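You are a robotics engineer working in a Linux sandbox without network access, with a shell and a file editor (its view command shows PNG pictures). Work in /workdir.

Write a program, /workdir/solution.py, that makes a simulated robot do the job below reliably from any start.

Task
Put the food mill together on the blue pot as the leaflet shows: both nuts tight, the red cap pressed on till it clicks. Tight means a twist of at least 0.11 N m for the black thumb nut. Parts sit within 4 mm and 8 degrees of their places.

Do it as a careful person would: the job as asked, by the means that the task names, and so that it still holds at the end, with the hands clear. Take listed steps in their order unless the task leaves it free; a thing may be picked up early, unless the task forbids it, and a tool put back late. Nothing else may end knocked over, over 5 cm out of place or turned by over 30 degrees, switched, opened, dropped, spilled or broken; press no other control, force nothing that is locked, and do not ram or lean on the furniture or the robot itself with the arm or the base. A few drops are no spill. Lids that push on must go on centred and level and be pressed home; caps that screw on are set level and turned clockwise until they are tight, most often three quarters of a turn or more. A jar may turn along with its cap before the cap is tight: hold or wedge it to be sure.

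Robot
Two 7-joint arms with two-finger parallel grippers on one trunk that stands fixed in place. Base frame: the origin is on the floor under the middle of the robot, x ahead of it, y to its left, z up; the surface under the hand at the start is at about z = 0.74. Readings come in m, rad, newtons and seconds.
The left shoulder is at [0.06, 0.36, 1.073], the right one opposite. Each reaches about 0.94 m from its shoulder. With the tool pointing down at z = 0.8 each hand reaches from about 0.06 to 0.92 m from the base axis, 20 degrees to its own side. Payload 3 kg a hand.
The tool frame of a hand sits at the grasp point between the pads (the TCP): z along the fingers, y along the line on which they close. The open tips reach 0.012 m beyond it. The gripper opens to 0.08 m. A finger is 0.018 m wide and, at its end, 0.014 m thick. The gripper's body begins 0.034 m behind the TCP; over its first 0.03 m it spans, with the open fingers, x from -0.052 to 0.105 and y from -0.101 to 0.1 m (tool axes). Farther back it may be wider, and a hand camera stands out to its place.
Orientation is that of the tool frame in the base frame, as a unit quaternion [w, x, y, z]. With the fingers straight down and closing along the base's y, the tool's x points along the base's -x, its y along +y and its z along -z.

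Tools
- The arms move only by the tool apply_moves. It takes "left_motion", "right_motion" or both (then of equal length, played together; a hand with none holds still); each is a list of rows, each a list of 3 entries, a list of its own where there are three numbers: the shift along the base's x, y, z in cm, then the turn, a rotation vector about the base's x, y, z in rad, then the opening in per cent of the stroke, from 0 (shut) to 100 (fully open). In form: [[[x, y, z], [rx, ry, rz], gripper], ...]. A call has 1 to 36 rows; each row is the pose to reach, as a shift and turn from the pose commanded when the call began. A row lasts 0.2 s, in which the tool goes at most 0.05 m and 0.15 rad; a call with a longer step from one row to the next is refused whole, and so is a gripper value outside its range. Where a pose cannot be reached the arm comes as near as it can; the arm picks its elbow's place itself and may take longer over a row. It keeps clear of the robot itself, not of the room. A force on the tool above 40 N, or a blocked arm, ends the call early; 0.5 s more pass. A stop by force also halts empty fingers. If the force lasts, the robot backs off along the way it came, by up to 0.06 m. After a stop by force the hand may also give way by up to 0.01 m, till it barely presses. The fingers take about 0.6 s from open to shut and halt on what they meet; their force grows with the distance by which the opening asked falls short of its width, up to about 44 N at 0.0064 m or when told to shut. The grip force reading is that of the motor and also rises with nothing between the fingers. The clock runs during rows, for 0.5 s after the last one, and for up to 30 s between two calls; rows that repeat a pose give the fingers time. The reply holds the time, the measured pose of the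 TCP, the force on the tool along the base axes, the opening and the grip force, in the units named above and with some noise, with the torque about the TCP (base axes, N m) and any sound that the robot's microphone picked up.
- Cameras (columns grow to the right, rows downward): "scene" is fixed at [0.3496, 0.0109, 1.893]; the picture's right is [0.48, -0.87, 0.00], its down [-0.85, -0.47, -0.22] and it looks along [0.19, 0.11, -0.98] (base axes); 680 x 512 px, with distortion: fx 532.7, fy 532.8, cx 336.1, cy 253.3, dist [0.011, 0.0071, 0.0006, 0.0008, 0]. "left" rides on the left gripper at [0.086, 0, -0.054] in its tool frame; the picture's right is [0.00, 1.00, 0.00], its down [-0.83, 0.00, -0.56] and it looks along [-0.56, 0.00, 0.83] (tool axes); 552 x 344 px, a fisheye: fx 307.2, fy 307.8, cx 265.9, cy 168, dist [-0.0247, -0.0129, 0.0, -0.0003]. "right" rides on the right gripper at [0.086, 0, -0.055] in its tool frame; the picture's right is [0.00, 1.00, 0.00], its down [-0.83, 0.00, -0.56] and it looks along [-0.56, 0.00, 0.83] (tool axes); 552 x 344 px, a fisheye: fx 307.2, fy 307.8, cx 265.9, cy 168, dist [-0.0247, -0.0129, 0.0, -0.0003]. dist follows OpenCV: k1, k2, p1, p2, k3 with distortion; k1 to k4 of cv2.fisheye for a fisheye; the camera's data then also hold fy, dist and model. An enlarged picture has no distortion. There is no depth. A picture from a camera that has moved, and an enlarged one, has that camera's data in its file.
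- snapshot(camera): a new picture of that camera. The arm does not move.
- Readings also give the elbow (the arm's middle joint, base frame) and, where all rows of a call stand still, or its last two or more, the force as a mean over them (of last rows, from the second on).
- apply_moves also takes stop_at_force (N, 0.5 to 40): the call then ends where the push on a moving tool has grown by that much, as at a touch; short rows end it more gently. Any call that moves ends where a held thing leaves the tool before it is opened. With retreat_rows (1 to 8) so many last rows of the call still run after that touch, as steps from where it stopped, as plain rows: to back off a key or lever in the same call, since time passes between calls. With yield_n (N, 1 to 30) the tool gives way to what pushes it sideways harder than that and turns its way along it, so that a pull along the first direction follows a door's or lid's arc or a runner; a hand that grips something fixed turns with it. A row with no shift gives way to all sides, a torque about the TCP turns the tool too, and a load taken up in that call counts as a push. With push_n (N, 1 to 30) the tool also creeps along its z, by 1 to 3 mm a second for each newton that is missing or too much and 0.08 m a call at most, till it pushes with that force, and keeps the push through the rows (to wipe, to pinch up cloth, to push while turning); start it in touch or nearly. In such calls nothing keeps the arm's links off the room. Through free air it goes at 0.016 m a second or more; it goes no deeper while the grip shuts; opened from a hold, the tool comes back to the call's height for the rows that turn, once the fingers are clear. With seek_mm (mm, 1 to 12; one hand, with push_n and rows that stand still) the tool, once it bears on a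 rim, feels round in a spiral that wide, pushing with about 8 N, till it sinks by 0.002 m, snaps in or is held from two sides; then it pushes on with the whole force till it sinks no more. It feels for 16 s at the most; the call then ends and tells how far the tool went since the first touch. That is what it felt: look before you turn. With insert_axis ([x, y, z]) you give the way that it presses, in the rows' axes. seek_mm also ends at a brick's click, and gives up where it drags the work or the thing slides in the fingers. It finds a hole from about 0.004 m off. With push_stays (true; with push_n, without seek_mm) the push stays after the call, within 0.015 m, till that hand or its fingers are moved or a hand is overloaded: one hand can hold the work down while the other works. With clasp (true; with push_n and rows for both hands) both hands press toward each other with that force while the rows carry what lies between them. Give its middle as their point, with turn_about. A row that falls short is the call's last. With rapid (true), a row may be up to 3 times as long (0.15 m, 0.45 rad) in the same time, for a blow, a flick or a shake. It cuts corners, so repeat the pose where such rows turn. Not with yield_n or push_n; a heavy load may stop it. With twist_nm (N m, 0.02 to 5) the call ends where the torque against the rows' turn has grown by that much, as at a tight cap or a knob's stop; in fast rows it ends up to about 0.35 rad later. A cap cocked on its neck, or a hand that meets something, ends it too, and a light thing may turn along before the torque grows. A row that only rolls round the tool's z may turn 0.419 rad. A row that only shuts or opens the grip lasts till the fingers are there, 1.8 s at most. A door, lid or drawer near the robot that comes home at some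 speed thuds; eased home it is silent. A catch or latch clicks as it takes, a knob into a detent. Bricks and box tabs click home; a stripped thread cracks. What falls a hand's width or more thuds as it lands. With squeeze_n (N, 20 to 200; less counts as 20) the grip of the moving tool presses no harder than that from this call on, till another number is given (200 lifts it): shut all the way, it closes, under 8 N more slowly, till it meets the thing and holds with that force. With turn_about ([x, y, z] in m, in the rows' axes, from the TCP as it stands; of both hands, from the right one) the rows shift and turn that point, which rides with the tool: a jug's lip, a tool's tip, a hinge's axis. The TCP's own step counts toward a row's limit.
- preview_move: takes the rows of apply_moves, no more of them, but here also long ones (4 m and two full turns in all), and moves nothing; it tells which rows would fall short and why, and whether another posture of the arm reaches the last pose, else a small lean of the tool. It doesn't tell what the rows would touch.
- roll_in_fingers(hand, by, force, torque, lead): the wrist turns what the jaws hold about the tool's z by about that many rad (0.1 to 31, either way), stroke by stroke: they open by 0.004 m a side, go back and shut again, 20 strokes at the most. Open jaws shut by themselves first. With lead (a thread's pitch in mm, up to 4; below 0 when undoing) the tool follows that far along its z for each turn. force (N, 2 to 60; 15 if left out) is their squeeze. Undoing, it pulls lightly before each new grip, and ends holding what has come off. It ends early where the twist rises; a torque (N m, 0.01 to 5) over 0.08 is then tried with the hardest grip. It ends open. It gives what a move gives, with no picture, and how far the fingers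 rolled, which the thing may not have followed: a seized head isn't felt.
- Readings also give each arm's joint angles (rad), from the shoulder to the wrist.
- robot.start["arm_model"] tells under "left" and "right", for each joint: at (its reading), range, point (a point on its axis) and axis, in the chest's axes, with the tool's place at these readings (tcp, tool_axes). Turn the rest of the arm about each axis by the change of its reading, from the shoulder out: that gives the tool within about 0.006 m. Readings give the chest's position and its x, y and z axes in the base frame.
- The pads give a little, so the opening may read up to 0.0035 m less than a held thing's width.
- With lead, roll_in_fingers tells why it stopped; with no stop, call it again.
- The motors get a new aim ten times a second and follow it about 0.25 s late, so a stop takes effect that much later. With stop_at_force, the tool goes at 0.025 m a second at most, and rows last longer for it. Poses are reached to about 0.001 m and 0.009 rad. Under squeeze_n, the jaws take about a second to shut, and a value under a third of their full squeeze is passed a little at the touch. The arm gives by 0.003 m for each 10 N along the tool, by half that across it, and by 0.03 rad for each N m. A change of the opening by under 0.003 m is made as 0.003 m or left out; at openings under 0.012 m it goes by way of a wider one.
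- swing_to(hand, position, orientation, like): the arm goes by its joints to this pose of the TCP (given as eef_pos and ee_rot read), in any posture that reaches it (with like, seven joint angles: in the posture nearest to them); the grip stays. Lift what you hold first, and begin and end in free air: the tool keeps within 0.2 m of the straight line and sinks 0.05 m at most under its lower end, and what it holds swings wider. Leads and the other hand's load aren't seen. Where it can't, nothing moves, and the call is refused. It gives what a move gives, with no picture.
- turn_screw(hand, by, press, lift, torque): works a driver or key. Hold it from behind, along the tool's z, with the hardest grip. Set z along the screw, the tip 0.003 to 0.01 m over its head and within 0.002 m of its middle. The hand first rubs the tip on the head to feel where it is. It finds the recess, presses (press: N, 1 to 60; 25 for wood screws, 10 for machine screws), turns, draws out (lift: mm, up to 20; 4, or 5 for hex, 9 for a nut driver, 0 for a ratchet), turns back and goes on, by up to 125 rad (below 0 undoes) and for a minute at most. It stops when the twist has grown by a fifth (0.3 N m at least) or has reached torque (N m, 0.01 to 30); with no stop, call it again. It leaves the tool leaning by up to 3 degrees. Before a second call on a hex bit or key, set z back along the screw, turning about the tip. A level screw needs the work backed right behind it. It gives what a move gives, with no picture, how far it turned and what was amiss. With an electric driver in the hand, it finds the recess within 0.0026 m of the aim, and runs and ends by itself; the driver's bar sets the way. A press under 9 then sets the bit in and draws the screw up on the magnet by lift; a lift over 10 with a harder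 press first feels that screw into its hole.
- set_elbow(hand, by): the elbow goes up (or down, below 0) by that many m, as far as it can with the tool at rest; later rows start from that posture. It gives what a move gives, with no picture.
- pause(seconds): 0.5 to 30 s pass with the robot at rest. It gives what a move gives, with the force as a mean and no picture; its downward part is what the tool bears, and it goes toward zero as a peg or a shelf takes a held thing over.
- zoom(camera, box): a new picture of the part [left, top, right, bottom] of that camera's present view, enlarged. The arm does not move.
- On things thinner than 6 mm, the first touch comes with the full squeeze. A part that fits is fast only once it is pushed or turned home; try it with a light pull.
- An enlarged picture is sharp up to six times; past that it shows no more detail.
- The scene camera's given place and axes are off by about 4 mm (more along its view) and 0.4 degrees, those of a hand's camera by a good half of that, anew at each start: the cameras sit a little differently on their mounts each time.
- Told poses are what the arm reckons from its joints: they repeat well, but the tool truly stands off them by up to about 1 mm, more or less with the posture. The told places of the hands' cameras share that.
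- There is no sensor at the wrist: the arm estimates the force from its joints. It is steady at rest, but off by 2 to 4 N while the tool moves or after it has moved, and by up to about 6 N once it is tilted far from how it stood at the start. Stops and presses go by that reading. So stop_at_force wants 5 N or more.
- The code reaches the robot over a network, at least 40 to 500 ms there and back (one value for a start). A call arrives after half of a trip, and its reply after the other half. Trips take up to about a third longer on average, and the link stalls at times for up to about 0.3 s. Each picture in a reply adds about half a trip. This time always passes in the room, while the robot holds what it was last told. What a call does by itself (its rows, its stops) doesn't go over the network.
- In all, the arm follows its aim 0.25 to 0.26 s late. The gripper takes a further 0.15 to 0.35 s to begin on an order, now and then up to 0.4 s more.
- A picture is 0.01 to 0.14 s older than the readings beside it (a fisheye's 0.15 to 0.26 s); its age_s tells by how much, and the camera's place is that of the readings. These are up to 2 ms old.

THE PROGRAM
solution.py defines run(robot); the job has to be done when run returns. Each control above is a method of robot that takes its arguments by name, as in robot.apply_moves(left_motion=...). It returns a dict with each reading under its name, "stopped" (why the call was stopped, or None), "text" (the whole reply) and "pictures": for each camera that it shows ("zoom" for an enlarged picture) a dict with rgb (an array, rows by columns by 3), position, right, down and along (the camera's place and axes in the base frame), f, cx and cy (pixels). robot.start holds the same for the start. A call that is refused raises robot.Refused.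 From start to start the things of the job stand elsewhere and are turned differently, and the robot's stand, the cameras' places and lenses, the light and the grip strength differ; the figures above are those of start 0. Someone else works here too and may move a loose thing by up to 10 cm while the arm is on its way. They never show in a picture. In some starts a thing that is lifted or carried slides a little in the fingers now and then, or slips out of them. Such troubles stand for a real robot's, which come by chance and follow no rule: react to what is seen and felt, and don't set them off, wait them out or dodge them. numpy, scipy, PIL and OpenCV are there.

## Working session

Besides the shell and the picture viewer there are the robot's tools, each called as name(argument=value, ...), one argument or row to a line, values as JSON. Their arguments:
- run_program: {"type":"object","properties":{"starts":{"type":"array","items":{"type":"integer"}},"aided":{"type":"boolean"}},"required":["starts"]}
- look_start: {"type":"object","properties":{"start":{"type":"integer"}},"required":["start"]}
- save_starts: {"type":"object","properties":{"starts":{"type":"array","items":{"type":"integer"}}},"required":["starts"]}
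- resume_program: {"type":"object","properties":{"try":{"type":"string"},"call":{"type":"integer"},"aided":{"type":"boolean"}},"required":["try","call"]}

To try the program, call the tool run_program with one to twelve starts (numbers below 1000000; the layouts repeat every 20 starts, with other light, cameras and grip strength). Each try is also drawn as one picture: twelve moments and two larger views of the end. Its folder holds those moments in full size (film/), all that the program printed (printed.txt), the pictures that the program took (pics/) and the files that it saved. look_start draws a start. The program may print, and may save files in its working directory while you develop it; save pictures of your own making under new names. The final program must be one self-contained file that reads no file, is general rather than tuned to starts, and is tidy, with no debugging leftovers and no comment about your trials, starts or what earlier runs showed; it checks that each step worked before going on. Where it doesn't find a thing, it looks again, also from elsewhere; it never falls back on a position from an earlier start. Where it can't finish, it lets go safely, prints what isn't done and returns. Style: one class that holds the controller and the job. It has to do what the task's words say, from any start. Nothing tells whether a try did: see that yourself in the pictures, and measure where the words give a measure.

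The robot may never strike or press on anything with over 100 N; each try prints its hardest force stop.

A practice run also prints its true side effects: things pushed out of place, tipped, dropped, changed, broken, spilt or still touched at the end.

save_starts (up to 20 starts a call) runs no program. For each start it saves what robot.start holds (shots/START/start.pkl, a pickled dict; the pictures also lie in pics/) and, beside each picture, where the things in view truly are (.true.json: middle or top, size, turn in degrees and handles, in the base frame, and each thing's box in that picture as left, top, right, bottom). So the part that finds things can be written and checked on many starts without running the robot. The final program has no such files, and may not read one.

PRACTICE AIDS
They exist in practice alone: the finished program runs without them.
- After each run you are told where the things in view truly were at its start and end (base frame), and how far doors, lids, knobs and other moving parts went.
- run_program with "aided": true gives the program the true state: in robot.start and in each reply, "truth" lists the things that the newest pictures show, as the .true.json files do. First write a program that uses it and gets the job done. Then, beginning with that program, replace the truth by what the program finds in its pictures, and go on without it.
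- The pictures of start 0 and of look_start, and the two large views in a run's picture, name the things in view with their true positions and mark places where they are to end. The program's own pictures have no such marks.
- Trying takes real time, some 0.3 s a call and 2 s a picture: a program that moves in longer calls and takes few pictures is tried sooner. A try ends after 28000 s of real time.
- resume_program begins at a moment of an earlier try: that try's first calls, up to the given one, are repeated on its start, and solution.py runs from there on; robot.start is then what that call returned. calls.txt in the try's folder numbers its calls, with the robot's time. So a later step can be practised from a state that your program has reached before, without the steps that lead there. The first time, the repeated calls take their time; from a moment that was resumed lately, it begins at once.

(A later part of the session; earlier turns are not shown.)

```bash
cd /workdir && cat src/40_arms.py src/45_steps.py && sed -n 1,300p src/50_job.py
```

```text
# -------------------------------------------------------------------- arms

SIDES = {"left": 1, "right": -1}
SHOULDERS = {hand: np.array([0.06, 0.36 * side, 1.073]) for hand, side in SIDES.items()}
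PARKS = {hand: shift(0.36, 0.63 * side, 1.06) @ TOOL_DOWN for hand, side in SIDES.items()}
PARK_JOINTS = [-0.73, -0.5, 0.0, 2.5, 0.0, 1.15, -0.73]
WIDE_OPEN = 0.08
ROLL_RANGE = 140 * DEG


def azimuth(hand, point):
    return np.arctan2(*(point[:2] - SHOULDERS[hand][:2])[::-1])


def easy_yaw(hand, point):
    """The tool's yaw in the middle of the wrist's range."""
    return azimuth(hand, point) - SIDES[hand] * 45 * DEG


def tool_angles(hand, tool):
    """The tool's lean, and its yaw counted the way that the wrist can turn."""
    lean, yaw = swing_and_yaw(tool @ TOOL_DOWN)
    middle = easy_yaw(hand, tool[:3, 3])
    return lean, middle + wrap(yaw - middle)


def wrist_of(hand, tool):
    flange = tool[:3, 3] - 0.207 * tool[:3, 2]
    inward = SHOULDERS[hand] - flange
    inward -= tool[:3, 2] * (inward @ tool[:3, 2])
    return flange + 0.088 * inward / length(inward)


def strain(hand, tool):
    """How awkward a pose is for an arm; infinite where the arm can't take it."""
    lean, yaw = tool_angles(hand, tool)
    roll = abs(yaw - easy_yaw(hand, tool[:3, 3])) / ROLL_RANGE
    stretch = length(wrist_of(hand, tool) - SHOULDERS[hand])
    if not 0.2 < stretch < 0.705 or roll > 1 or length(lean) > 50 * DEG or tool[1, 3] * SIDES[hand] < -0.3:
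        return np.inf
    return roll ** 2 / 2 + (length(lean) / (35 * DEG)) ** 2 + max(0, stretch - 0.67) / 0.04


def leg(hand, start, end, step=45 * MM):
    """The poses of a straight move, one for each row."""
    (lean0, yaw0), (lean1, yaw1) = tool_angles(hand, start), tool_angles(hand, end)
    way, turn = (end - start)[:3, 3], np.hypot(yaw1 - yaw0, length(lean1 - lean0))
    count = int(np.ceil(max(length(way) / step, turn / 0.13, 1)))
    return [pose(start[:3, 3] + part * way, lean0 + part * (lean1 - lean0))
            @ spin(yaw0 + part * (yaw1 - yaw0)) @ TOOL_DOWN for part in np.arange(1, count + 1) / count]


def at_height(tool, height):
    return shift(z=height - tool[2, 3]) @ tool


# ------------------------------------------------------------- the leaflet

def step(base, seat, entry, grip, width, drop=0.0, guide=None):
    """One step of the leaflet, in millimetres.

    The part's foot goes to seat on its base, centred on the guide if it has one,
    and first meets it entry higher up. It is gripped at the height grip, where it
    is so wide, and is let go drop over its seat.
    """
    return SimpleNamespace(base=base, guide=guide, seat=shift(*np.array(seat) * MM), entry=entry * MM,
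                           grip=grip * MM, width=width * MM, drop=drop * MM)


STEPS = {
    "hopper": step("pot", (0, 0, 60), 20, 51.6, 4.0),
    "disc": step("hopper", (0, 0, 3), 12, 22.5, 17.3, drop=2.5),
    "paddle": step("hopper", (0, 0, 8), 13, 57, 9.2, guide="disc"),
    "sleeve": step("paddle", (0, 0, 24), 62, 27, 19.2, drop=3.5),
    "bar": step("hopper", (0, 0, 60), 25, 13.7, 21.7, guide="paddle"),
    "nut 1": step("bar", (98.1, 0, 8), 13, 15, 23.0, drop=7, guide="stud 1"),
    "nut 2": step("bar", (-98.1, 0, 8), 13, 15, 23.0, drop=7, guide="stud 2"),
    "crank": step("paddle", (0, 0, 62), 24, 15, 19.2),
    "cap": step("paddle", (0, 0, 74), 12, 15, 19.2, drop=2),
}
LOOK_GAP = 15 * MM
LOOK_ASIDE = 35 * MM
PICK_GAP = 45 * MM
FINGER_PLAY = 16 * MM
OFF_GROOVE = 2.5 * MM
FINGER_TIP = 12 * MM
NUT_TORQUE = 0.2
CAP_FORCES = (14, 22, 30)
NUDGES = [np.zeros(2)] + [np.array([np.cos(turn), np.sin(turn)]) for turn in np.array([0, 3, 1, 4, 2, 5]) * 60 * DEG]


def kind_of(name):
    return name.split()[0]


def shape_of(name):
    return SHAPES[kind_of(name)]


def spread_of(name, sideways, upward, tilt, turn):
    """How far a fit may stray, in millimetres and degrees."""
    turn = min(turn * DEG, shape_of(name).period / 2)
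    return [sideways * MM, sideways * MM, upward * MM, tilt * DEG, tilt * DEG, turn]


def ways_to_hold(name, at):
    """Tool poses in a part's frame, each with its pitch from the part's axis.

    Round parts are held beside the groove in the pads, in which they can wedge.
    """
    part, spec = shape_of(name), STEPS[name]
    if name == "hopper":
        rim = shift(0, 80 * MM, spec.grip) @ pose(turn=(-33 * DEG, 0, 0))
        return [(spin(turn) @ rim @ spin(flip) @ TOOL_DOWN, 0.0)
                for turn in np.arange(24) * 15 * DEG for flip in (0, np.pi)]
    lean = at[:3, :3].T @ swing_and_yaw(at)[0]
    level = np.arctan2(lean[1], lean[0]) - np.pi / 2
    if tilt_of(at) < 35 * DEG:
        turns, pitches = level + np.arange(24) * 15 * DEG, np.outer([0, 12, 22, 35, 50, 65], (-1, 1)).ravel()[1:]
        middle = min(spec.grip, part.height - 6 * MM)
        offset = shift(-OFF_GROOVE * (part.period < np.pi or name == "paddle"), 0, middle - spec.grip)
    else:
        turns, pitches = (level, level + np.pi), np.arange(-160, 161, 3)
        middle, offset = part.middle[2] + MM, shift(z=-4 * MM)
    return [(shift(z=middle) @ spin(turn) @ TOOL_DOWN @ pitch(angle) @ offset, angle)
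            for turn in ((0, np.pi) if name in ("bar", "crank") else turns) for angle in pitches * DEG]


def blindness(name, grasp):
    """What it costs to hold a part so that it hides its own seat from the camera."""
    facing = np.arctan2(grasp[1, 0], grasp[0, 0])
    if name == "paddle":
        return min(abs(wrap(facing - 150 * DEG, np.pi)) / (25 * DEG), 1.0)
    return np.inf if name == "crank" and abs(facing) < np.pi / 2 else 0.0


# --------------------------------------------------------------------- job

class FoodMill:
    """Drives the robot through the job. A step that goes wrong raises RuntimeError and is begun again."""

    def __init__(self, robot):
        self.robot, self.reply = robot, robot.start
        self.lenses = {hand: robot.start["pictures"][hand] for hand in SIDES}
        self.mounts = {hand: inverse(self.tool(hand)) @ told_camera(self.lenses[hand]) for hand in SIDES}
        self.calibrated = set()
        self.openings = {hand: WIDE_OPEN for hand in SIDES}
        self.at = {}
        self.seated = []
        self.free_spots = []
        self.misses = []
        self.load = None
        self.clicked = False

    # ------------------------------------------------------------- moving

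    def tool(self, hand):
        w, x, y, z = self.reply[hand + "_ee_rot"]
        return pose(self.reply[hand + "_eef_pos"], Rotation.from_quat([x, y, z, w]).as_rotvec())

    def width(self, hand):
        return self.reply[hand + "_gripper_width"]

    def send(self, hand, steps, **options):
        """Play rows of shifts and turns; returns why they were stopped, if they were."""
        percent = float(np.clip(100 * self.openings[hand] / WIDE_OPEN, 0, 100))
        rows = [[(100 * np.asarray(way, float)).tolist(), np.asarray(turn, float).tolist(), percent]
                for way, turn in steps]
        self.reply = self.robot.apply_moves(**{hand + "_motion": rows}, **options)
        self.clicked |= any(sound in str(self.reply.get("heard")) for sound in ("click", "snap"))
        if self.load and self.width(self.load.hand) < STEPS[self.load.name].width / 2:
            raise RuntimeError(f"the {self.load.name} slipped out of the fingers")
        return self.reply["stopped"]

    def follow(self, hand, poses, batch=22, **options):
        base = self.tool(hand)
        for first in range(0, len(poses), batch):
            part = poses[first:first + batch]
            stopped = self.send(hand, [((at - base)[:3, 3], rotvec(at @ inverse(base))) for at in part], **options)
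            if stopped:
                return stopped
            base = part[-1]
        return None

    def go(self, hand, *stations, step=45 * MM, settle=2):
        """Move through stations in free air."""
        poses = [self.tool(hand)]
        for station in stations:
            poses += leg(hand, poses[-1], station, step)
        stopped = self.follow(hand, poses[1:] + poses[-1:] * settle)
        if stopped or length((self.tool(hand) - stations[-1])[:3, 3]) > 8 * MM:
            raise RuntimeError(stopped or f"the {hand} arm fell short")

    def home_in(self, hand, goal):
        """Take a pose as exactly as the arm can."""
        for _ in range(4):
            self.go(hand, goal, step=15 * MM)
            if length((self.tool(hand) - goal)[:2, 3]) < 0.25 * MM:
                break

    def feel(self, hand, goal, force=6, step=MM):
        """Move slowly toward a pose; true if the tool met something on the way."""
        way = length((goal - self.tool(hand))[:3, 3])
        poses = leg(hand, self.tool(hand), goal, max(step, way / 33))
        return bool(self.follow(hand, poses + poses[-1:], batch=36, stop_at_force=force))

    def set_opening(self, hand, opening):
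        self.openings[hand] = opening
        self.send(hand, [(np.zeros(3), np.zeros(3))])

    def clearance(self, hand, tool, opening, without=None, load=None):
        """The least gap between the hand in a pose, with its load, and all that is known."""
        clouds = [carry(at, shape_of(name).cloud) for name, at in self.at.items()
                  if name != without and apart(at, tool) < 0.3 + 2 * shape_of(name).radius]
        cloud = np.vstack(clouds + [np.zeros((1, 3))])
        least = length(cloud - wrist_of(hand, tool)).min() - 70 * MM
        cloud = cloud[length(cloud - tool[:3, 3]) < 0.24]
        least = gap(HAND_BODY + finger_solids(opening), carry(inverse(tool), cloud)).min(initial=least)
        if load:
            least = gap(shape_of(load.name).solids, carry(inverse(tool @ load.pose), cloud)).min(initial=least)
        return least

    def travel(self, hand, goal, settle=2):
        """Go to a pose over the top of everything, with the other hand out of the way."""
        if goal is not PARKS[hand]:
            self.park("right" if hand == "left" else "left")
        start = self.tool(hand)
        lowest = TABLE + (0.13 if apart(start, goal) > 0.05 else 0.05)
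        for height in np.arange(max(min(start[2, 3], goal[2, 3]), lowest), 1.2, 0.02):
            rise, sink = at_height(start, max(height, start[2, 3])), at_height(goal, max(height, goal[2, 3]))
            if all(self.clearance(hand, tool, self.openings[hand] or self.width(hand), load=self.load) > 12 * MM
                   for tool in [rise] + leg(hand, rise, sink, 25 * MM)[:-1]):
                break
        stations = [station for station, end in ((rise, start), (sink, goal)) if station[2, 3] > end[2, 3] + MM]
        self.go(hand, *stations, goal, settle=settle)

    def twisted(self, hand):
        """Whether an arm's elbow has wandered far from the top."""
        return abs(self.reply[hand + "_joint angles"][2]) > 0.7

    def park(self, hand):
        """Take an arm aside, and put its elbow back up."""
        if apart(self.tool(hand), PARKS[hand]) > 0.02:
            self.travel(hand, PARKS[hand], settle=0)
        if self.twisted(hand):
            x, y, z, w = Rotation.from_matrix(PARKS[hand][:3, :3]).as_quat().tolist()
            self.reply = self.robot.swing_to(hand=hand, position=PARKS[hand][:3, 3].tolist(),
                                             orientation=[w, x, y, z], like=PARK_JOINTS)

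    # ------------------------------------------------------------- seeing

    def view(self, hand, point, radius, without=None):
        """An enlarged picture of the surroundings of a point."""
        tool, lens = self.tool(hand), self.lenses[hand]
        camera = tool @ self.mounts[hand]
        local = carry(inverse(camera), point)
        half = max(np.arctan2(radius, length(local)) * lens["f"], 46)
        middle, size = fisheye_pixels(lens, local), np.array(lens["rgb"].shape[1::-1])
        low = np.clip(middle - half, 0, size - 92)
        box = np.r_[low, np.clip(middle + half, low + 92, size)]
        picture = self.robot.zoom(camera=hand, box=[int(side) for side in box])["pictures"]["zoom"]
        things = dict(self.at, **({self.load.name: tool @ self.load.pose} if self.load else {}))
        hidden = (without, "leaflet", "hopper" if without and kind_of(without) == "stud" else None)
        blockers = [(shape_of(name).solids, at) for name, at in things.items()
                    if name not in hidden and length(at[:2, 3] - point[:2]) < 0.2]
        return make_view(picture, camera, [(finger_solids(self.width(hand)), tool)] + blockers)

    def view_of(self, name, hand, margin):
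        part = shape_of(name)
        return self.view(hand, carry(self.at[name], part.middle), max(0.85 * part.radius + margin, 25 * MM), name)

    def calibrate(self, hand):
        """Find how the camera truly sits, from the finger tips in its picture."""
        tool, opening = self.tool(hand), self.width(hand)
        views = [self.view(hand, carry(tool, (0, side * (opening / 2 + 7 * MM), 0)), 22 * MM) for side in (-1, 1)]
        for view in views:
            view.blockers = []
        seen, quality = fit(finger_shape(opening), tool, views, [7 * MM] * 3 + [0.15 * DEG] * 3,
                            views[0].camera, tries=8000)
        if quality > 0.7:
            self.mounts[hand] = inverse(seen) @ views[0].camera
            self.calibrated.add(hand)

    def refine(self, name, views, *spread, tries=1500):
        """Fit a thing near where it is thought to be; returns the pose and the fit's quality."""
        part, start = shape_of(name), self.at[name]
        at, quality = fit(part, start, views, spread_of(name, *spread), start @ shift(*part.middle), tries)
        return at, quality * looks_like(kind_of(name), at, views[0])

    def identify(self, name, hand):
        """Fit a thing whose place is only roughly known; a small loose one may lie any way up."""
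        part, start = shape_of(name), self.at[name]
        view = self.view_of(name, hand, 22 * MM)
        best = self.refine(name, [view], 4, 5, 3, 15, tries=3000)
        if best[1] > 0.75:
            return best
        if kind_of(name) not in TINTS or start[2, 3] > TABLE + 40 * MM:
            return max(best, self.refine(name, [view], 8, 8, 18, 15, tries=15000), key=lambda found: found[1])
        middle = np.r_[carry(start, part.middle)[:2], TABLE + BOARD / 2]
        stances = [shift(z=part.middle[2]) @ pitch(turn) for turn in (0, np.pi)]
        stances += [shift(z=11 * MM) @ spin(turn) @ pitch(np.pi / 2) for turn in np.arange(8) * 45 * DEG]
        for number, stance in enumerate(stances):
            if number == 2 and best[1] > 0.75:
                break
            centre = shift(*middle) @ stance
            at, quality = fit(part, centre @ shift(*-part.middle), [view],
                              spread_of(name, 9, 9, 8 if number < 2 else 26, 15), centre, 6000)
            if quality > best[1] + 0.04 and looks_like(kind_of(name), at, view):
                best = at, quality
        return best

    def viewpoints(self, name):
        """Hands and poses from which to look at a thing, the nearest first."""
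        part = shape_of(name)
        middle = carry(self.at[name], part.middle)
        found = []
        for hand in SIDES:
            bearing = azimuth(hand, middle)
            for turn in (0, -1.1, 1.1):
                for back in (0, 0.05, 0.1):
                    tool = (shift(*middle) @ spin(bearing) @ shift(-back, 0, 0.09 + part.radius)
                            @ spin(turn) @ TOOL_DOWN)
                    if np.isfinite(strain(hand, tool)) and self.clearance(hand, tool, WIDE_OPEN) > 12 * MM:
                        cost = length(middle - SHOULDERS[hand]) + apart(tool, self.tool(hand)) + abs(turn) / 10
                        found.append((cost + 3 * back, hand, tool))
                        break
        return [(hand, tool) for _, hand, tool in sorted(found, key=lambda entry: entry[0])]

    def inspect(self, name):
        """Look closely at a thing where it is thought to be; true if it is there."""
        for hand, tool in self.viewpoints(name)[:2]:
            self.openings[hand] = WIDE_OPEN
            self.travel(hand, tool)
            at, quality = self.identify(name, hand)
            if quality > 0.6:
                self.at[name] = levelled(at) if tilt_of(at) < 2.5 * DEG else at
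                return True
        return False

    def locate(self, name):
        """Make sure of a thing's pose, searching the table if it isn't where it was."""
        if name in self.at and self.inspect(name):
            return
        last_seen = self.at.pop(name, None)
        for offset in (0.03, -0.03):
            table, false_leads = self.survey(offset), []
            while name in self.at:
                if self.inspect(name):
                    return
                false_leads.append(self.at.pop(name))
                if len(false_leads) < 3:
                    self.note_best_match(table, name, false_leads)
        if last_seen is not None:
            self.at[name] = last_seen
        raise RuntimeError(f"the {name} is nowhere to be seen")

    def find_mill(self):
        """Look for the mill as far as it is built; its parts have moved as one."""
        name = "hopper" if "hopper" in self.seated else "pot"
        before = self.at.get(name, np.eye(4))
        self.locate(name)
        turn = wrap(yaw_of(self.at[name]) - yaw_of(before), np.pi)
        change = pose(np.r_[self.at[name][:2, 3], 0], turn * UP) @ shift(*-before[:2, 3])
        for other in {*self.seated, "stud 1", "stud 2"} & set(self.at) - {name}:
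            self.at[other] = change @ self.at[other]
        if name == "hopper" and not self.sits(name):
            raise RuntimeError("the hopper has come off its seat")

    def look_around(self, hand, names, station):
        """Fit things, and the load, to views from the left, from the right and from the middle.

        station(side) gives the tool's pose before it is moved to that side.
        """
        sightings = {name: [] for name in names}
        for side in (1, -1, 0):
            tool = station(side)
            tool = shift(*side * LOOK_ASIDE * tool[:2, 1]) @ tool
            if side and not np.isfinite(strain(hand, tool)):
                tool = shift(*(SHOULDERS[hand] - tool[:3, 3])[:2] * 0.05) @ tool
            self.travel(hand, tool)
            if self.load and side >= 0:
                self.measure_load()
            for name, views in sightings.items():
                spread = (1.5, 1, 0.5, 1) if views else (5, 2, 1, 15 if kind_of(name) == "nut" else 5)
                if kind_of(name) == "stud":
                    spread = (2, 1, 0.1, 0)
                    if not views:
                        self.at[name] = self.at["bar"] @ STEPS[name.replace("stud", "nut")].seat
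                views.append(self.view_of(name, hand, 10 * MM))
                if name in ("paddle", "disc"):
                    top = carry(self.at[name], (0, 0, shape_of(name).height))
                    views.append(self.view(hand, top, 25 * MM, name))
                at, quality = self.refine(name, views, *spread)
                if quality > 0.45:
                    self.at[name] = at
                elif kind_of(name) != "stud":
                    raise RuntimeError(f"the {name} is no longer where it was")

    def survey(self, offset=0.0):
        """Fly both cameras over the table and note where the loose things are."""
        shots = []
        for hand, lanes in (("right", (-0.32, -0.10)), ("left", (0.12, 0.34, 0.56))):
            stations = [(0.40, 22), (0.55, 22), (0.65, 3)]
            self.openings[hand] = WIDE_OPEN
            for y in lanes:
                for x, lean in stations:
                    tool = pitch(lean * DEG) @ TOOL_DOWN
                    tool[:3, 3] = (x + offset / 2, y + offset, 1.12) - (tool @ self.mounts[hand])[:3, 3]
                    self.travel(hand, tool, settle=1)
                    if hand not in self.calibrated:
                        self.calibrate(hand)
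                    shots.append((hand, self.robot.snapshot(camera=hand)["pictures"][hand], self.tool(hand)))
                stations.reverse()
        table = table_map([(picture, tool @ self.mounts[hand]) for hand, picture, tool in shots],
                          (0.2, -0.62), (1.02, 0.8))
        self.at = {name: self.at[name] for name in self.seated if name in self.at}
        for name in ("leaflet", "hopper", "pot", "bar", "crank", "disc", "cap", "nut 1", "nut 2",
                     "paddle", "sleeve", "bush"):
            if name not in self.at:
                self.note_best_match(table, name)
        self.free_spots = free_spots(table, [at[:2, 3] for name, at in self.at.items() if name != "leaflet"],
                                     self.free_spots)
        return table

    def note_best_match(self, table, name, false_leads=()):
        kind, part = kind_of(name), shape_of(name)
        matches = [] if kind in ("nut", "cap") else outline_matches(table, kind)
        matches = [match for match in matches if match[0] > {"leaflet": 0.25, "sleeve": 0.3, "bush": 0.3}.get(kind, 0)]
        for _, at in matches + (tint_matches(table, kind) if kind in TINTS else []):
            middle = carry(at, part.middle)[:2]
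            taken = any(length(carry(there, shape_of(other).cloud)[:, :2] - middle).min() < 11 * MM
                        for other, there in self.at.items() if (other, kind) != ("paddle", "bush"))
            if not taken and not any(apart(at, lead) < 10 * MM for lead in false_leads):
                self.at[name] = at
```

```bash
cd /workdir && sed -n 300,660p src/50_job.py
```

```text
                self.at[name] = at
                return

    # ----------------------------------------------------------- planning

    def grasps(self, name, most_pitch):
        """Ways to take a part, as (cost, hand, tool pose in the part's frame, pitch), the best first."""
        at, part, opening = self.at[name], shape_of(name), STEPS[name].width + FINGER_PLAY
        floor = max(TABLE, carry(at, part.cloud)[:, 2].min() - MM)
        tips = np.array([(x, y, FINGER_TIP) for x in (-9 * MM, 9 * MM) for y in (-0.03, 0.03)])
        found = []
        for grasp, angle in ways_to_hold(name, at):
            grasp = grasp @ shift(z=-np.clip(floor + MM - carry(at @ grasp, tips)[:, 2].min(), 0, 3 * MM))
            tool = at @ grasp
            if abs(angle) > most_pitch or carry(tool, HAND_CORNERS)[:, 2].min() < TABLE + BOARD + 1.5 * MM:
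                continue
            for hand in SIDES:
                cost = max(strain(hand, tool), strain(hand, tool @ shift(z=-PICK_GAP)))
                if np.isfinite(cost):
                    around = min(self.clearance(hand, tool @ shift(z=-back), opening, without=name)
                                 for back in (0, PICK_GAP))
                    own = gap(HAND_BODY + finger_solids(opening), carry(inverse(grasp), part.cloud)).min()
                    cost += 3 * sum(apart(tool, miss) < 6 * MM and length(rotvec(inverse(miss) @ tool)) < 25 * DEG
                                    for miss in self.misses)
                    if min(around, own) > MM:
                        found.append((cost + max(0, 1 - around / (20 * MM)) * 2, hand, grasp, angle))
        return sorted(found, key=lambda entry: entry[0])

    def upright_grasp(self, name, height, opening, turn_step=30 * DEG):
        """The easiest hand and upright tool pose, in the part's frame, on the axis of a seated part."""
        found = []
        for hand in SIDES:
            for turn in np.arange(0, 2 * np.pi, turn_step):
                grasp = shift(z=height) @ spin(turn) @ TOOL_DOWN
                tool = levelled(self.at[name]) @ grasp
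                around = self.clearance(hand, tool, opening, without=name)
                found.append((strain(hand, tool) + max(0, 1 - around / (5 * MM)), hand, grasp))
        return min(found, key=lambda entry: entry[0])[1:]

    def seat(self, name, yaw=0.0):
        """Where a part belongs, turned as near to a yaw as the leaflet allows."""
        spec = STEPS[name]
        entry = (self.at[spec.base] @ spec.seat @ shift(z=spec.entry))[:3, 3]
        if spec.guide in self.at:
            guide = self.at[spec.guide]
            entry[:2] = carry(guide, (0, 0, entry[2] - guide[2, 3]))[:2]
        if name in ("paddle", "bar", "crank"):
            wanted = yaw_of(self.at["paddle"]) + np.pi / 2 if name == "crank" else yaw_of(self.at["hopper"])
            yaw += wrap(wanted - yaw, np.pi)
        return pose(entry - spec.entry * UP, yaw * UP)

    def plan_fitting(self, name):
        """The hand, grasp and final yaw with which a part can go straight to its seat, if any."""
        spec, best = STEPS[name], (np.inf, None)
        yaws = {round(wrap(yaw_of(self.seat(name, yaw))), 3) for yaw in np.arange(24) * 15 * DEG}
        if name == "hopper":
            yaws = azimuth("left", self.at["pot"][:3, 3]) + np.array([-105, -90, -75, 75, 90, 105]) * DEG
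        seats = [(yaw, self.seat(name, yaw)) for yaw in sorted(yaws)]
        for cost, hand, grasp, angle in self.grasps(name, 25 * DEG):
            cost += abs(angle) / (15 * DEG) + blindness(name, grasp)
            if cost >= best[0]:
                continue
            options = [(max(strain(hand, seat @ shift(z=rise) @ grasp) for rise in (0, spec.entry + 0.08)), yaw, seat)
                       for yaw, seat in seats]
            for extra, yaw, seat in sorted(options, key=lambda entry: entry[0]):
                if cost + extra >= best[0]:
                    break
                tool = seat @ shift(z=spec.drop) @ grasp
                if self.clearance(hand, tool, spec.width + 10 * MM, without=name) > 0.7 * MM:
                    best = cost + extra, (hand, grasp, yaw)
        return best[1]

    def resting_spots(self, name):
        """Free spots for a part within the left hand's reach, each with a cost, the best first."""
        radius = length(shape_of(name).cloud[:, :2]).max()
        others = np.vstack([carry(at, shape_of(other).cloud)[:, :2] for other, at in self.at.items() if other != name])
        found = []
        for spot, flat in self.free_spots:
            room = length(others - spot).min() - radius
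            cost = strain("left", pose(np.r_[spot, TABLE], azimuth("left", spot) * UP) @ TOOL_DOWN)
            cost += length(spot - self.at[name][:2, 3]) + max(0, 1 - room / 0.07) + max(0, 1 - flat / (radius + 0.02))
            if room > 10 * MM and np.isfinite(cost):
                found.append((cost, spot))
        return sorted(found, key=lambda entry: entry[0])

    def plan_transfer(self, name):
        """The hand, grasp and resting pose that make a part easier to take: nearer, upright, or turned."""
        part, best = shape_of(name), (np.inf, None)
        spots = self.resting_spots(name)[:40:2]
        for cost, hand, grasp, angle in self.grasps(name, np.pi):
            leftover = np.clip(0, -22 * DEG - angle, 38 * DEG - angle)
            cost += abs(leftover) / (2 * DEG)
            stance = pose(turn=grasp[:3, 1] * leftover)
            stance[2, 3] = TABLE - carry(stance, part.cloud)[:, 2].min()
            for extra, spot in spots:
                for heading in np.arange(12) * 30 * DEG * (cost + extra < best[0]):
                    rest = shift(*spot) @ spin(heading) @ stance
                    total = cost + extra + strain(hand, rest @ grasp)
                    if name == "crank":
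                        total += strain("left", levelled(rest) @ TOOL_DOWN)
                    if total < best[0] and self.clearance(hand, rest @ grasp, WIDE_OPEN, without=name) > 10 * MM:
                        best = total, (hand, grasp, rest)
        if best[1] is None:
            raise RuntimeError(f"no hand can take the {name}")
        return best[1]

    # ----------------------------------------------------------- handling

    def close_on(self, name, hand, tool, width):
        """Bring the open fingers down around a part, and shut them. A board's edge may stop them a little high."""
        self.openings[hand] = width + FINGER_PLAY
        self.go(hand, tool @ shift(z=-28 * MM), step=15 * MM, settle=1)
        self.feel(hand, tool, force=8, step=3 * MM)
        arrived = length((self.tool(hand) - tool)[:3, 3]) < (7 if kind_of(name) in TINTS else 4) * MM
        if arrived:
            self.set_opening(hand, 0)
        if not arrived or abs(self.width(hand) - width) > 2.5 * MM:
            self.misses.append(tool)
            self.let_go(name, hand)
            raise RuntimeError(f"the fingers missed the {name}")

    def let_go(self, name, hand):
        """Open as wide as there is room for, and draw back."""
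        openings = STEPS[name].width + np.array([36, 26, 16]) * MM
        roomy = [wide for wide in openings if self.clearance(hand, self.tool(hand), wide, without=name) > 3 * MM]
        self.set_opening(hand, max(roomy, default=STEPS[name].width + 11 * MM))
        self.go(hand, self.tool(hand) @ shift(z=-PICK_GAP), step=15 * MM, settle=0)

    def approach(self, name, hand, grasp):
        """Hover at a part and look once more at how it lies."""
        self.openings[hand] = STEPS[name].width + FINGER_PLAY + 20 * MM * (name != "hopper")
        self.travel(hand, self.at[name] @ grasp @ shift(z=-PICK_GAP))
        at, quality = self.refine(name, [self.view_of(name, hand, 12 * MM)], 4, 3,
                                  1.5 if tilt_of(self.at[name]) < 35 * DEG else 4, 3)
        if quality < 0.5:
            raise RuntimeError(f"the {name} is no longer where it was")
        self.at[name] = levelled(at) if tilt_of(self.at[name]) < 2.5 * DEG else at

    def pick(self, name, hand, grasp):
        self.approach(name, hand, grasp)
        self.close_on(name, hand, self.at[name] @ grasp, STEPS[name].width)
        self.clicked = False
        at = self.at.pop(name)
        self.load = SimpleNamespace(name=name, hand=hand, pose=inverse(self.tool(hand)) @ at, origin=at)
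        self.go(hand, shift(z=30 * MM) @ self.tool(hand), step=10 * MM, settle=0)

    def measure_load(self):
        """Find how the part lies in the fingers; it may have slid along the pads or swung between them."""
        load = self.load
        tool, part = self.tool(load.hand), shape_of(load.name)
        start = tool @ load.pose
        view = self.view(load.hand, carry(start, part.middle), max(0.9 * part.radius, 35 * MM), load.name)
        turn = min(part.period / 2, (15 if kind_of(load.name) == "nut" else 4) * DEG)
        closing = start[:3, :3].T @ tool[:3, 1]
        frame = pose(tool[:3, 3], rotvec(start @ spin(np.arctan2(closing[1], closing[0]) - np.pi / 2)))
        at, quality = start, 0.0
        for slide, swing, tries in ((1, 0.5, 500), (7, 0.5, 3000), (7, 14, 9000)):
            spread = [slide * MM, MM, slide * MM, min(swing, 2) * DEG, swing * DEG, turn]
            found = fit(part, start, [view], spread, tool if load.name == "hopper" else frame, tries)
            if found[1] > quality + 0.04:
                at, quality = found
        if quality < 0.5:
            raise RuntimeError(f"the {load.name} doesn't lie in the fingers as it should")
        load.pose = inverse(tool) @ at

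    def release(self):
        load, self.load = self.load, None
        self.at[load.name] = self.tool(load.hand) @ load.pose
        self.let_go(load.name, load.hand)

    def set_down(self, rest):
        """Lower the load onto the table or a board, and let it go."""
        hand, tool = self.load.hand, rest @ inverse(self.load.pose)
        self.travel(hand, shift(z=BOARD + 12 * MM) @ tool, settle=0)
        self.feel(hand, shift(z=-2 * MM) @ tool)
        self.release()

    def over(self, name, grasp, height=0.0):
        """The upright tool's pose at a height over its grasp on a seated part."""
        point = carry(self.at[name], grasp[:3, 3])
        return pose(point + height * UP, rotvec(levelled(self.at[name]) @ grasp))

    def over_seat(self, yaw, height):
        """The tool's pose that holds the load at a height over its seat."""
        return self.seat(self.load.name, yaw) @ shift(z=height) @ inverse(self.load.pose)

    def line_up(self, yaw):
        """Bring the load over its seat, and measure both."""
        name = self.load.name
        spec = STEPS[name]
        top = max(carry(self.at[other], shape_of(other).cloud)[:, 2].max() for other in self.seated)
        high = max(spec.entry + 2 * LOOK_GAP, top + LOOK_GAP - self.seat(name)[2, 3])
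        self.look_around(self.load.hand, filter(None, (spec.base, spec.guide)),
                         lambda side: self.over_seat(yaw, high if side else spec.entry + LOOK_GAP))

    def insert(self, yaw, nudge):
        """Lower the load onto its seat by feel, trying a nudge to each side where it catches; true once it is down."""
        hand, spec = self.load.hand, STEPS[self.load.name]
        height = spec.entry
        for way in NUDGES:
            self.home_in(hand, shift(*nudge * way) @ self.over_seat(yaw, height + 2.5 * MM))
            bottom = self.over_seat(yaw, spec.drop or -1.5 * MM)
            self.feel(hand, at_height(self.tool(hand), bottom[2, 3]))
            height = (self.tool(hand) - self.over_seat(yaw, 0))[2, 3]
            if height < spec.drop + 2.5 * MM:
                return True
        self.go(hand, self.over_seat(yaw, spec.entry + LOOK_GAP), step=10 * MM, settle=0)
        return False

    def eccentricity(self, paddle):
        """The horizontal way from the hopper's axis to the paddle's shoulder."""
        return (carry(paddle, (0, 0, 62 * MM)) - carry(self.at["hopper"], (0, 0, 60 * MM)))[:2]

    def drag_to_middle(self, hand, paddle):
        """With the paddle in the fingers, slide it and the disc to the hopper's axis."""
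        change = shift(*-self.eccentricity(paddle))
        self.home_in(hand, change @ self.tool(hand))
        for name in {"disc", "paddle", "sleeve"} & set(self.seated):
            self.at[name] = change @ self.at[name]

    def put_in_place(self, yaw):
        """Fit the load to its seat and let it go."""
        name, hand = self.load.name, self.load.hand
        for nudge in (0.7 * MM, 1.2 * MM):
            self.line_up(yaw)
            if self.insert(yaw, nudge):
                if name == "paddle":
                    self.go(hand, shift(z=MM) @ self.tool(hand), settle=0)
                    self.drag_to_middle(hand, self.tool(hand) @ self.load.pose)
                self.release()
                return
            if name == "bar" and length(self.eccentricity(self.at["paddle"])) > 0.8 * MM:
                break
        raise RuntimeError(f"the {name} won't go into its place")

    def sits(self, name, rise=None):
        """Whether a part, as last seen, is on its seat or no more than a rise over it."""
        at = self.at[name]
        error = inverse(self.seat(name, yaw_of(at))) @ at
        return (length(error[:2, 3]) < 3 * MM and -3 * MM < error[2, 3] < (rise or STEPS[name].drop + 2.5 * MM)
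                and length(rotvec(error)) < (10 if kind_of(name) in ("nut", "crank", "cap") else 5) * DEG)

    # -------------------------------------------------------------- steps

    def install(self, name):
        """Bring a part to its seat, by way of a better spot if need be, until it is seen to sit."""
        if name == "bar" and (name not in self.at or apart(self.at[name], self.at["hopper"]) > 0.05):
            self.centre_paddle()
        for _ in range(6):
            for hand in filter(self.twisted, SIDES):
                self.park(hand)
            self.locate(name)
            if self.sits(name):
                self.seated.append(name)
                return
            plan = self.plan_fitting(name)
            hand, grasp, goal = plan or self.plan_transfer(name)
            self.pick(name, hand, grasp)
            if plan:
                self.put_in_place(goal)
            else:
                self.set_down(goal)
        raise RuntimeError(f"the {name} doesn't stay in its place")

    def centre_paddle(self):
        """The bar only passes the paddle's shoulder if that is in the middle; take it there by its square."""
        hand, grasp = self.upright_grasp("paddle", 76 * MM, 0.03, 90 * DEG)
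        self.openings[hand] = 0.05
        self.look_around(hand, ("hopper", "paddle"), lambda side: self.over("paddle", grasp, PICK_GAP))
        if length(self.eccentricity(self.at["paddle"])) > 0.5 * MM:
            self.close_on("paddle", hand, self.over("paddle", grasp), 6.6 * MM)
            self.drag_to_middle(hand, self.at["paddle"])
            self.let_go("paddle", hand)

    def tighten(self, name):
        """Screw a nut down until the torque no longer turns it, and see that it bears on the bar."""
        spec = STEPS[name]
        hand, grasp = self.upright_grasp(name, spec.grip, spec.width + FINGER_PLAY)
        self.openings[hand] = 0.06
        self.look_around(hand, [name], lambda side: self.over(name, grasp, 28 * MM))
        self.close_on(name, hand, self.over(name, grasp), spec.width)
        for _ in range(6):
            self.reply = self.robot.roll_in_fingers(hand=hand, by=20, force=15, torque=NUT_TORQUE, lead=1)
            tight = "torque asked" in self.reply["text"] and self.reply["fingers rolled"] < 0.3
            if tight:
                break
        self.let_go(name, hand)
        self.find_mill()
        self.at[name] = at_height(self.at[name], self.seat(name)[2, 3] if tight else self.at[name][2, 3])
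        self.look_around(hand, ("bar", name), lambda side: self.over(name, grasp, 28 * MM))
        if not tight or not self.sits(name, 1.5 * MM):
            raise RuntimeError(f"{name} isn't tight on the bar")

    def press_cap(self, name):
        """Press the cap down with the shut finger tips, harder each time, until it clicks."""
        hand, grasp = self.upright_grasp(name, shape_of(name).height + FINGER_TIP, 0)
        self.openings[hand] = 0
        for force in CAP_FORCES:
            if not self.clicked:
                self.travel(hand, self.over(name, grasp, 8 * MM), settle=4)
                self.feel(hand, self.over(name, grasp, -15 * MM), force)
        self.travel(hand, self.over(name, grasp, PICK_GAP), settle=0)
        self.openings[hand] = 0.06
        self.look_around(hand, [name], lambda side: self.over(name, grasp, PICK_GAP))
        if not self.sits(name, (2.5 if self.clicked else 1) * MM):
            raise RuntimeError("the cap hasn't clicked home")

    def recover(self):
        """Get the hands free after something went wrong, and see where the mill is."""
        load = self.load
        if load and self.width(load.hand) > STEPS[load.name].width / 2:
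            self.set_down(load.origin)
        elif load:
            self.load, self.at[load.name] = None, load.origin
        for hand in SIDES:
            if self.openings[hand] == 0:
                self.set_opening(hand, self.width(hand) + 30 * MM)
        self.find_mill()

    def persist(self, action, name):
        """Try a step until it has worked; false if it never does."""
        for attempt in range(7):
            try:
                if attempt:
                    self.recover()
                action(name)
                return True
            except (RuntimeError, self.robot.Refused) as trouble:
                print(f"{name}: {trouble}")
        return False

    def begin(self, name):
        self.survey()
        self.locate(name)
        self.seated.append(name)

    def assemble(self):
        """Do the steps in their order, as far as they can be done, and take the hands away."""
        finish = {"nut": self.tighten, "cap": self.press_cap}
        steps = [(self.begin, "pot")]
        for name in STEPS:
            steps += [(action, name) for action in (self.install, finish.get(kind_of(name))) if action]
        while steps and self.persist(*steps[0]):
            steps.pop(0)
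        for action, name in steps:
            print(f"not done: {action.__name__} ({name})")
        for hand in SIDES:
            self.park(hand)


def run(robot):
    FoodMill(robot).assemble()
```

```bash
cd /workdir && cat dev/hooks.py; cat dev/lg.sh; cat dev/ins.py; cat dev/fits.py; ls dev runs | head -200; nproc; df -h . | tail -1
```

```text
# ======================= DEV HOOKS =======================
import pickle, time, os, traceback
np.set_printoptions(precision=1, suppress=True, linewidth=200)
LOG = open('log.txt', 'w')
_print = print
def log(*a): _print(*a, file=LOG, flush=True)
TROUBLES = [0]; MAX_TROUBLES = 5
class Enough(BaseException): pass
def print(*a):
    _print(*a); log('!!', *a); TROUBLES[0] += 1
    if TROUBLES[0] == MAX_TROUBLES: raise Enough()
class Spy:
    def __init__(s, r): s.r = r; s.n = 0; s.truth = r.start.get('truth', []); s.start = r.start; s.Refused = r.Refused; s.t = 0
    def __getattr__(s, k):
        f = getattr(s.r, k)
        def g(**kw):
            r = f(**kw); s.n += 1; s.t = r.get('t', s.t)
            if r.get('truth'): s.truth = r['truth']
            extra = [x for x in r['text'].split('\n') if not x.startswith(('left_', 'right_', 'chest', 't:', 'left joints', 'right joints', 'stops so', 'stopped in'))]
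            if k not in ('zoom', 'snapshot'):
                h = s.h = kw.get('hand') or ('left' if 'left_motion' in kw else 'right' if 'right_motion' in kw else vars(s).get('h', 'left'))
                o = {a: b for a, b in kw.items() if 'motion' not in a}
                if r.get('stopped'): extra.append('STOP ' + str(r['stopped'])[:80])
                if r.get('heard'): extra.append('HEARD ' + repr(r['heard']))
                if o or extra or VERBOSE: log(f'    #{s.n} t={s.t} {h[0]}', np.array(r[h + '_eef_pos']) * 1000, 'w', r[h + '_gripper_width'], 'F', r[h + '_ft_force'], 'M', r[h + '_ft_torque'], o or '', ' | '.join(extra)[:300])
            return r
        return g
VERBOSE = False
_fit = fit; NF = [0]; CUR = {}
def overlay(part, at, view):
    im = view.rgb.copy(); im = (im * min(3.0, max(1.0, 110 / max(np.median(im), 1)))).clip(0, 255).astype(np.uint8); vis = visible(part, at, view)
    if vis.sum() < 1: return im
    px, n = project(part.edges[vis], at[None], view); off, c = nearest_edges(view, px[0], n[0], 2.5)
    for p, nn, o, cc in zip(px[0], n[0], off, c):
        t = nn[::-1] * [1, -1] * 2.0
        cv2.line(im, tuple(((p - t) * 16).astype(int)), tuple(((p + t) * 16).astype(int)), (0, 255, 0) if abs(o) < 1.3 and cc > 0.03 else (255, 0, 255), 1, cv2.LINE_AA, 4)
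    return im[::-1, ::-1]
def fit(part, start, views, spread, frame=None, tries=1500):
    t0 = time.process_time(); at, q = _fit(part, start, views, spread, frame, tries); NF[0] += 1
    k = ([k for k, v in SHAPES.items() if v is part] + ['fingers'])[0]; spy = CUR['spy']
    tr = [t for t in spy.truth if t['name'].split()[-1] == k and 'centre' in t]; e = ''
    if tr:
        mid = carry(at, part.middle); t = min(tr, key=lambda t: length(mid - t['centre']))
        e = f"err {(mid - t['centre']) * 1000} T.tilt {t['tilt']} T.yaw {t['yaw']}"
    log(f'  fit{NF[0]} #{spy.n} {k} q={q:.2f} at', at[:3, 3] * 1000, 'moved', (at - start)[:3, 3] * 1000, f'tilt {tilt_of(at) / DEG:.1f} yaw {yaw_of(at) / DEG:.1f}', e, f'{time.process_time() - t0:.1f}s')
    pickle.dump(dict(kind=k, start=start, spread=spread, frame=frame, tries=tries, at=at, q=q, truth=tr, views=[dict(jpg=cv2.imencode('.jpg', v.rgb, [1, 95])[1], camera=v.camera, f=v.f, centre=v.centre, blockers=v.blockers) for v in views]), open(f'fit{NF[0]:03d}_{k}.pkl', 'wb'))
    ims = [overlay(part, at, v) for v in views]; H = max(i.shape[0] for i in ims)
    cv2.imwrite(f'fit{NF[0]:03d}_{k}.jpg', np.hstack([np.pad(i, ((0, H - i.shape[0]), (0, 0), (0, 0))) for i in ims])[..., ::-1])
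    return at, q
def traced(name):
    f = getattr(FoodMill, name)
    def g(self, *a, **k):
        log(f'{name} #{self.robot.n} t={self.robot.t} cpu={time.process_time():.0f}', *[x for x in a if isinstance(x, (str, float))], *(['J', [self.reply[h + '_joint angles'][:3] for h in SIDES]] if name in ('install', 'line_up') else []))
        if name in ('install', 'tighten', 'press_cap', 'line_up', 'insert'):
            pickle.dump({k: v for k, v in vars(self).items() if k not in ('robot', 'reply')}, open(f'state_{self.robot.n + CUR.get("n0", 0)}_{name}.pkl', 'wb'))
        if name == 'drag_to_middle': log('   ecc drag', self.eccentricity(a[1]) * 1000)
        r = f(self, *a, **k)
        if name == 'line_up' and self.load.name in ('paddle', 'bar'): log('   ecc', self.eccentricity(self.at['paddle']) * 1000 if self.load.name == 'bar' else (self.at['disc'] - self.at['hopper'])[:2, 3] * 1000)
        if name == 'centre_paddle': log('   ecc after', self.eccentricity(self.at['paddle']) * 1000)
        if name == 'survey': log('   ', {k: (v[:3, 3] * 1000).round().tolist() for k, v in self.at.items()}, len(self.free_spots))
        if name.startswith('plan') and r: log('   ->', r[0], 'pitch/yaw at pick', np.degrees(tool_angles(r[0], self.at[a[0]] @ r[1])[0]), round(np.degrees(tool_angles(r[0], self.at[a[0]] @ r[1])[1])), 'goal', round(np.degrees(r[2])) if np.isscalar(r[2]) else (r[2][:3, 3] * 1000, round(tilt_of(r[2]) / DEG)))
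        return r
    setattr(FoodMill, name, g)
for _n in ('survey', 'install', 'pick', 'line_up', 'insert', 'set_down', 'plan_fitting', 'plan_transfer', 'tighten', 'press_cap', 'release', 'centre_paddle', 'drag_to_middle', 'find_mill', 'recover'):
    if hasattr(FoodMill, _n): traced(_n)
def run(robot):
    spy = CUR['spy'] = Spy(robot); t0 = time.time()
    try:
        dev_main(spy)
    except Enough: pass
    except Exception:
        TROUBLES[0] = 99; print(traceback.format_exc()[-1500:])
    TROUBLES[0] = 99; print(f'end t={spy.t} calls={spy.n} cpu={time.process_time():.0f} real={time.time() - t0:.0f}')
def resumed(spy, path):
    m = FoodMill.__new__(FoodMill); m.robot, m.reply = spy, spy.start; vars(m).update(pickle.load(open(path, 'rb')))
    CUR['n0'] = int(os.path.basename(path).split('_')[1]); m.reply = spy.pause(seconds=0.5); return m
def dev_main(spy): FoodMill(spy).assemble()
#!/bin/bash
# lg.sh run pattern before after
grep -n -B${3:-8} -A${4:-8} -m${5:-1} -E "$2" /workdir/runs/$1/log.txt | sed -E "s/\{'stop_at_force': ([0-9]+)\}/sf\1/; s/ T\.tilt/ Tt/; s/ T\.yaw/ Ty/; s/ [0-9.]+s$//; s/ +/ /g" | cut -c1-${W:-250}
import re,sys,glob
for f in sorted(glob.glob(f'/workdir/runs/{sys.argv[1]}_start*/log.txt'),key=lambda s:int(s.split('start')[1].split('/')[0])):
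    out=[]; name=None; taps=None
    for l in open(f):
        if l.startswith('pick '): name=' '.join(l.split('cpu=')[1].split()[1:-1])+l.split()[-1][0].upper()
        if taps is not None and not l.startswith(' '):
            out.append(f'{name}:'+(','.join(taps) if len(taps)>1 else 'ok')); taps=None
        if l.startswith('insert'): taps=[]
        if taps is not None and 'stop_at_force' in l: taps.append(re.search(r'\[[^\]]* ([\d.]+) *\]',l)[1].split('.')[0])
        if 'ecc' in l: out.append('<'+re.sub(' +',' ',l.strip().replace('ecc',''))+'>')
        if l.startswith('set_down'): out.append(f'{name}:down')
        if l.startswith('!!'): out.append('!!'+l[3:60].strip())
        if 'HEARD' in l: out.append(l.split('HEARD')[1].strip())
    print(f.split('/')[-2],*out)
import pickle,glob,cv2,numpy as np,sys,re
sys.path.insert(0,'/workdir/dev')
from lib import *
np.set_printoptions(precision=1,suppress=True,linewidth=200)
def load_fit(f):
    d=pickle.load(open(f,'rb'))
    d['views']=[make_view(dict(rgb=cv2.imdecode(v['jpg'],1),f=v['f'],cx=v['centre'][0],cy=v['centre'][1]),v['camera'],v['blockers']) for v in d['views']]
    d['part']=SHAPES.get(d['kind']); return d
def err(d,at):
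    if not d['truth']: return np.full(3,np.nan),None
    mid=carry(at,d['part'].middle); t=min(d['truth'],key=lambda t:length(mid-t['centre'])); return (mid-t['centre'])*1000,t
def overlay(part, at, view):
    im = view.rgb.copy(); im = (im * min(3.0, max(1.0, 110 / max(np.median(im), 1)))).clip(0, 255).astype(np.uint8); vis = visible(part, at, view)
    if vis.sum() < 1: return im
    px, n = project(part.edges[vis], at[None], view); off, c = nearest_edges(view, px[0], n[0], 2.5)
    for p, nn, o, cc in zip(px[0], n[0], off, c):
        t = nn[::-1] * [1, -1] * 2.0
        cv2.line(im, tuple(((p - t) * 16).astype(int)), tuple(((p + t) * 16).astype(int)), (0, 255, 0) if abs(o) < 1.3 and cc > 0.03 else (255, 0, 255), 1, cv2.LINE_AA, 4)
    return np.ascontiguousarray(im[::-1, ::-1, ::-1])
dev:
__pycache__
base.py
cal.py
coll.py
data.py
dims.py
e1.py
e2.py
e3.py
e4.py
e5.py
e6.py
e7.py
fing.py
fits.py
hooks.py
ins.py
lg.sh
lib.py
meas.py
mont.py
mounts.pkl
mounts2.pkl
nuts.py
t1.py
t10.py
t11.py
t12.py
t2.py
t20.py
t3.py
t4.py
t5.py
t6.py
t7.py
t8.py
t9.py
v.py

runs:
002_start0
003_start0
004_start13
005_start4
006_start4
007_start4
008_start4
009_start4
010_start4
011_start0
011_start6
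011_start9
012_start11
012_start12
012_start14
012_start16
012_start3
012_start32
012_start6
012_start7
013_start0
013_start1
013_start2
013_start3
013_start4
013_start5
014_start3
015_start3
016_start4
017_start2
018_start0
018_start1
018_start4
018_start5
018_start6
018_start7
019_start0
020_start4
021_start4
022_start4
023_start0
023_start10
023_start11
023_start2
023_start3
023_start5
023_start6
023_start7
023_start8
023_start9
2
/dev/vda        252G  4.5G   77G   6% /
```

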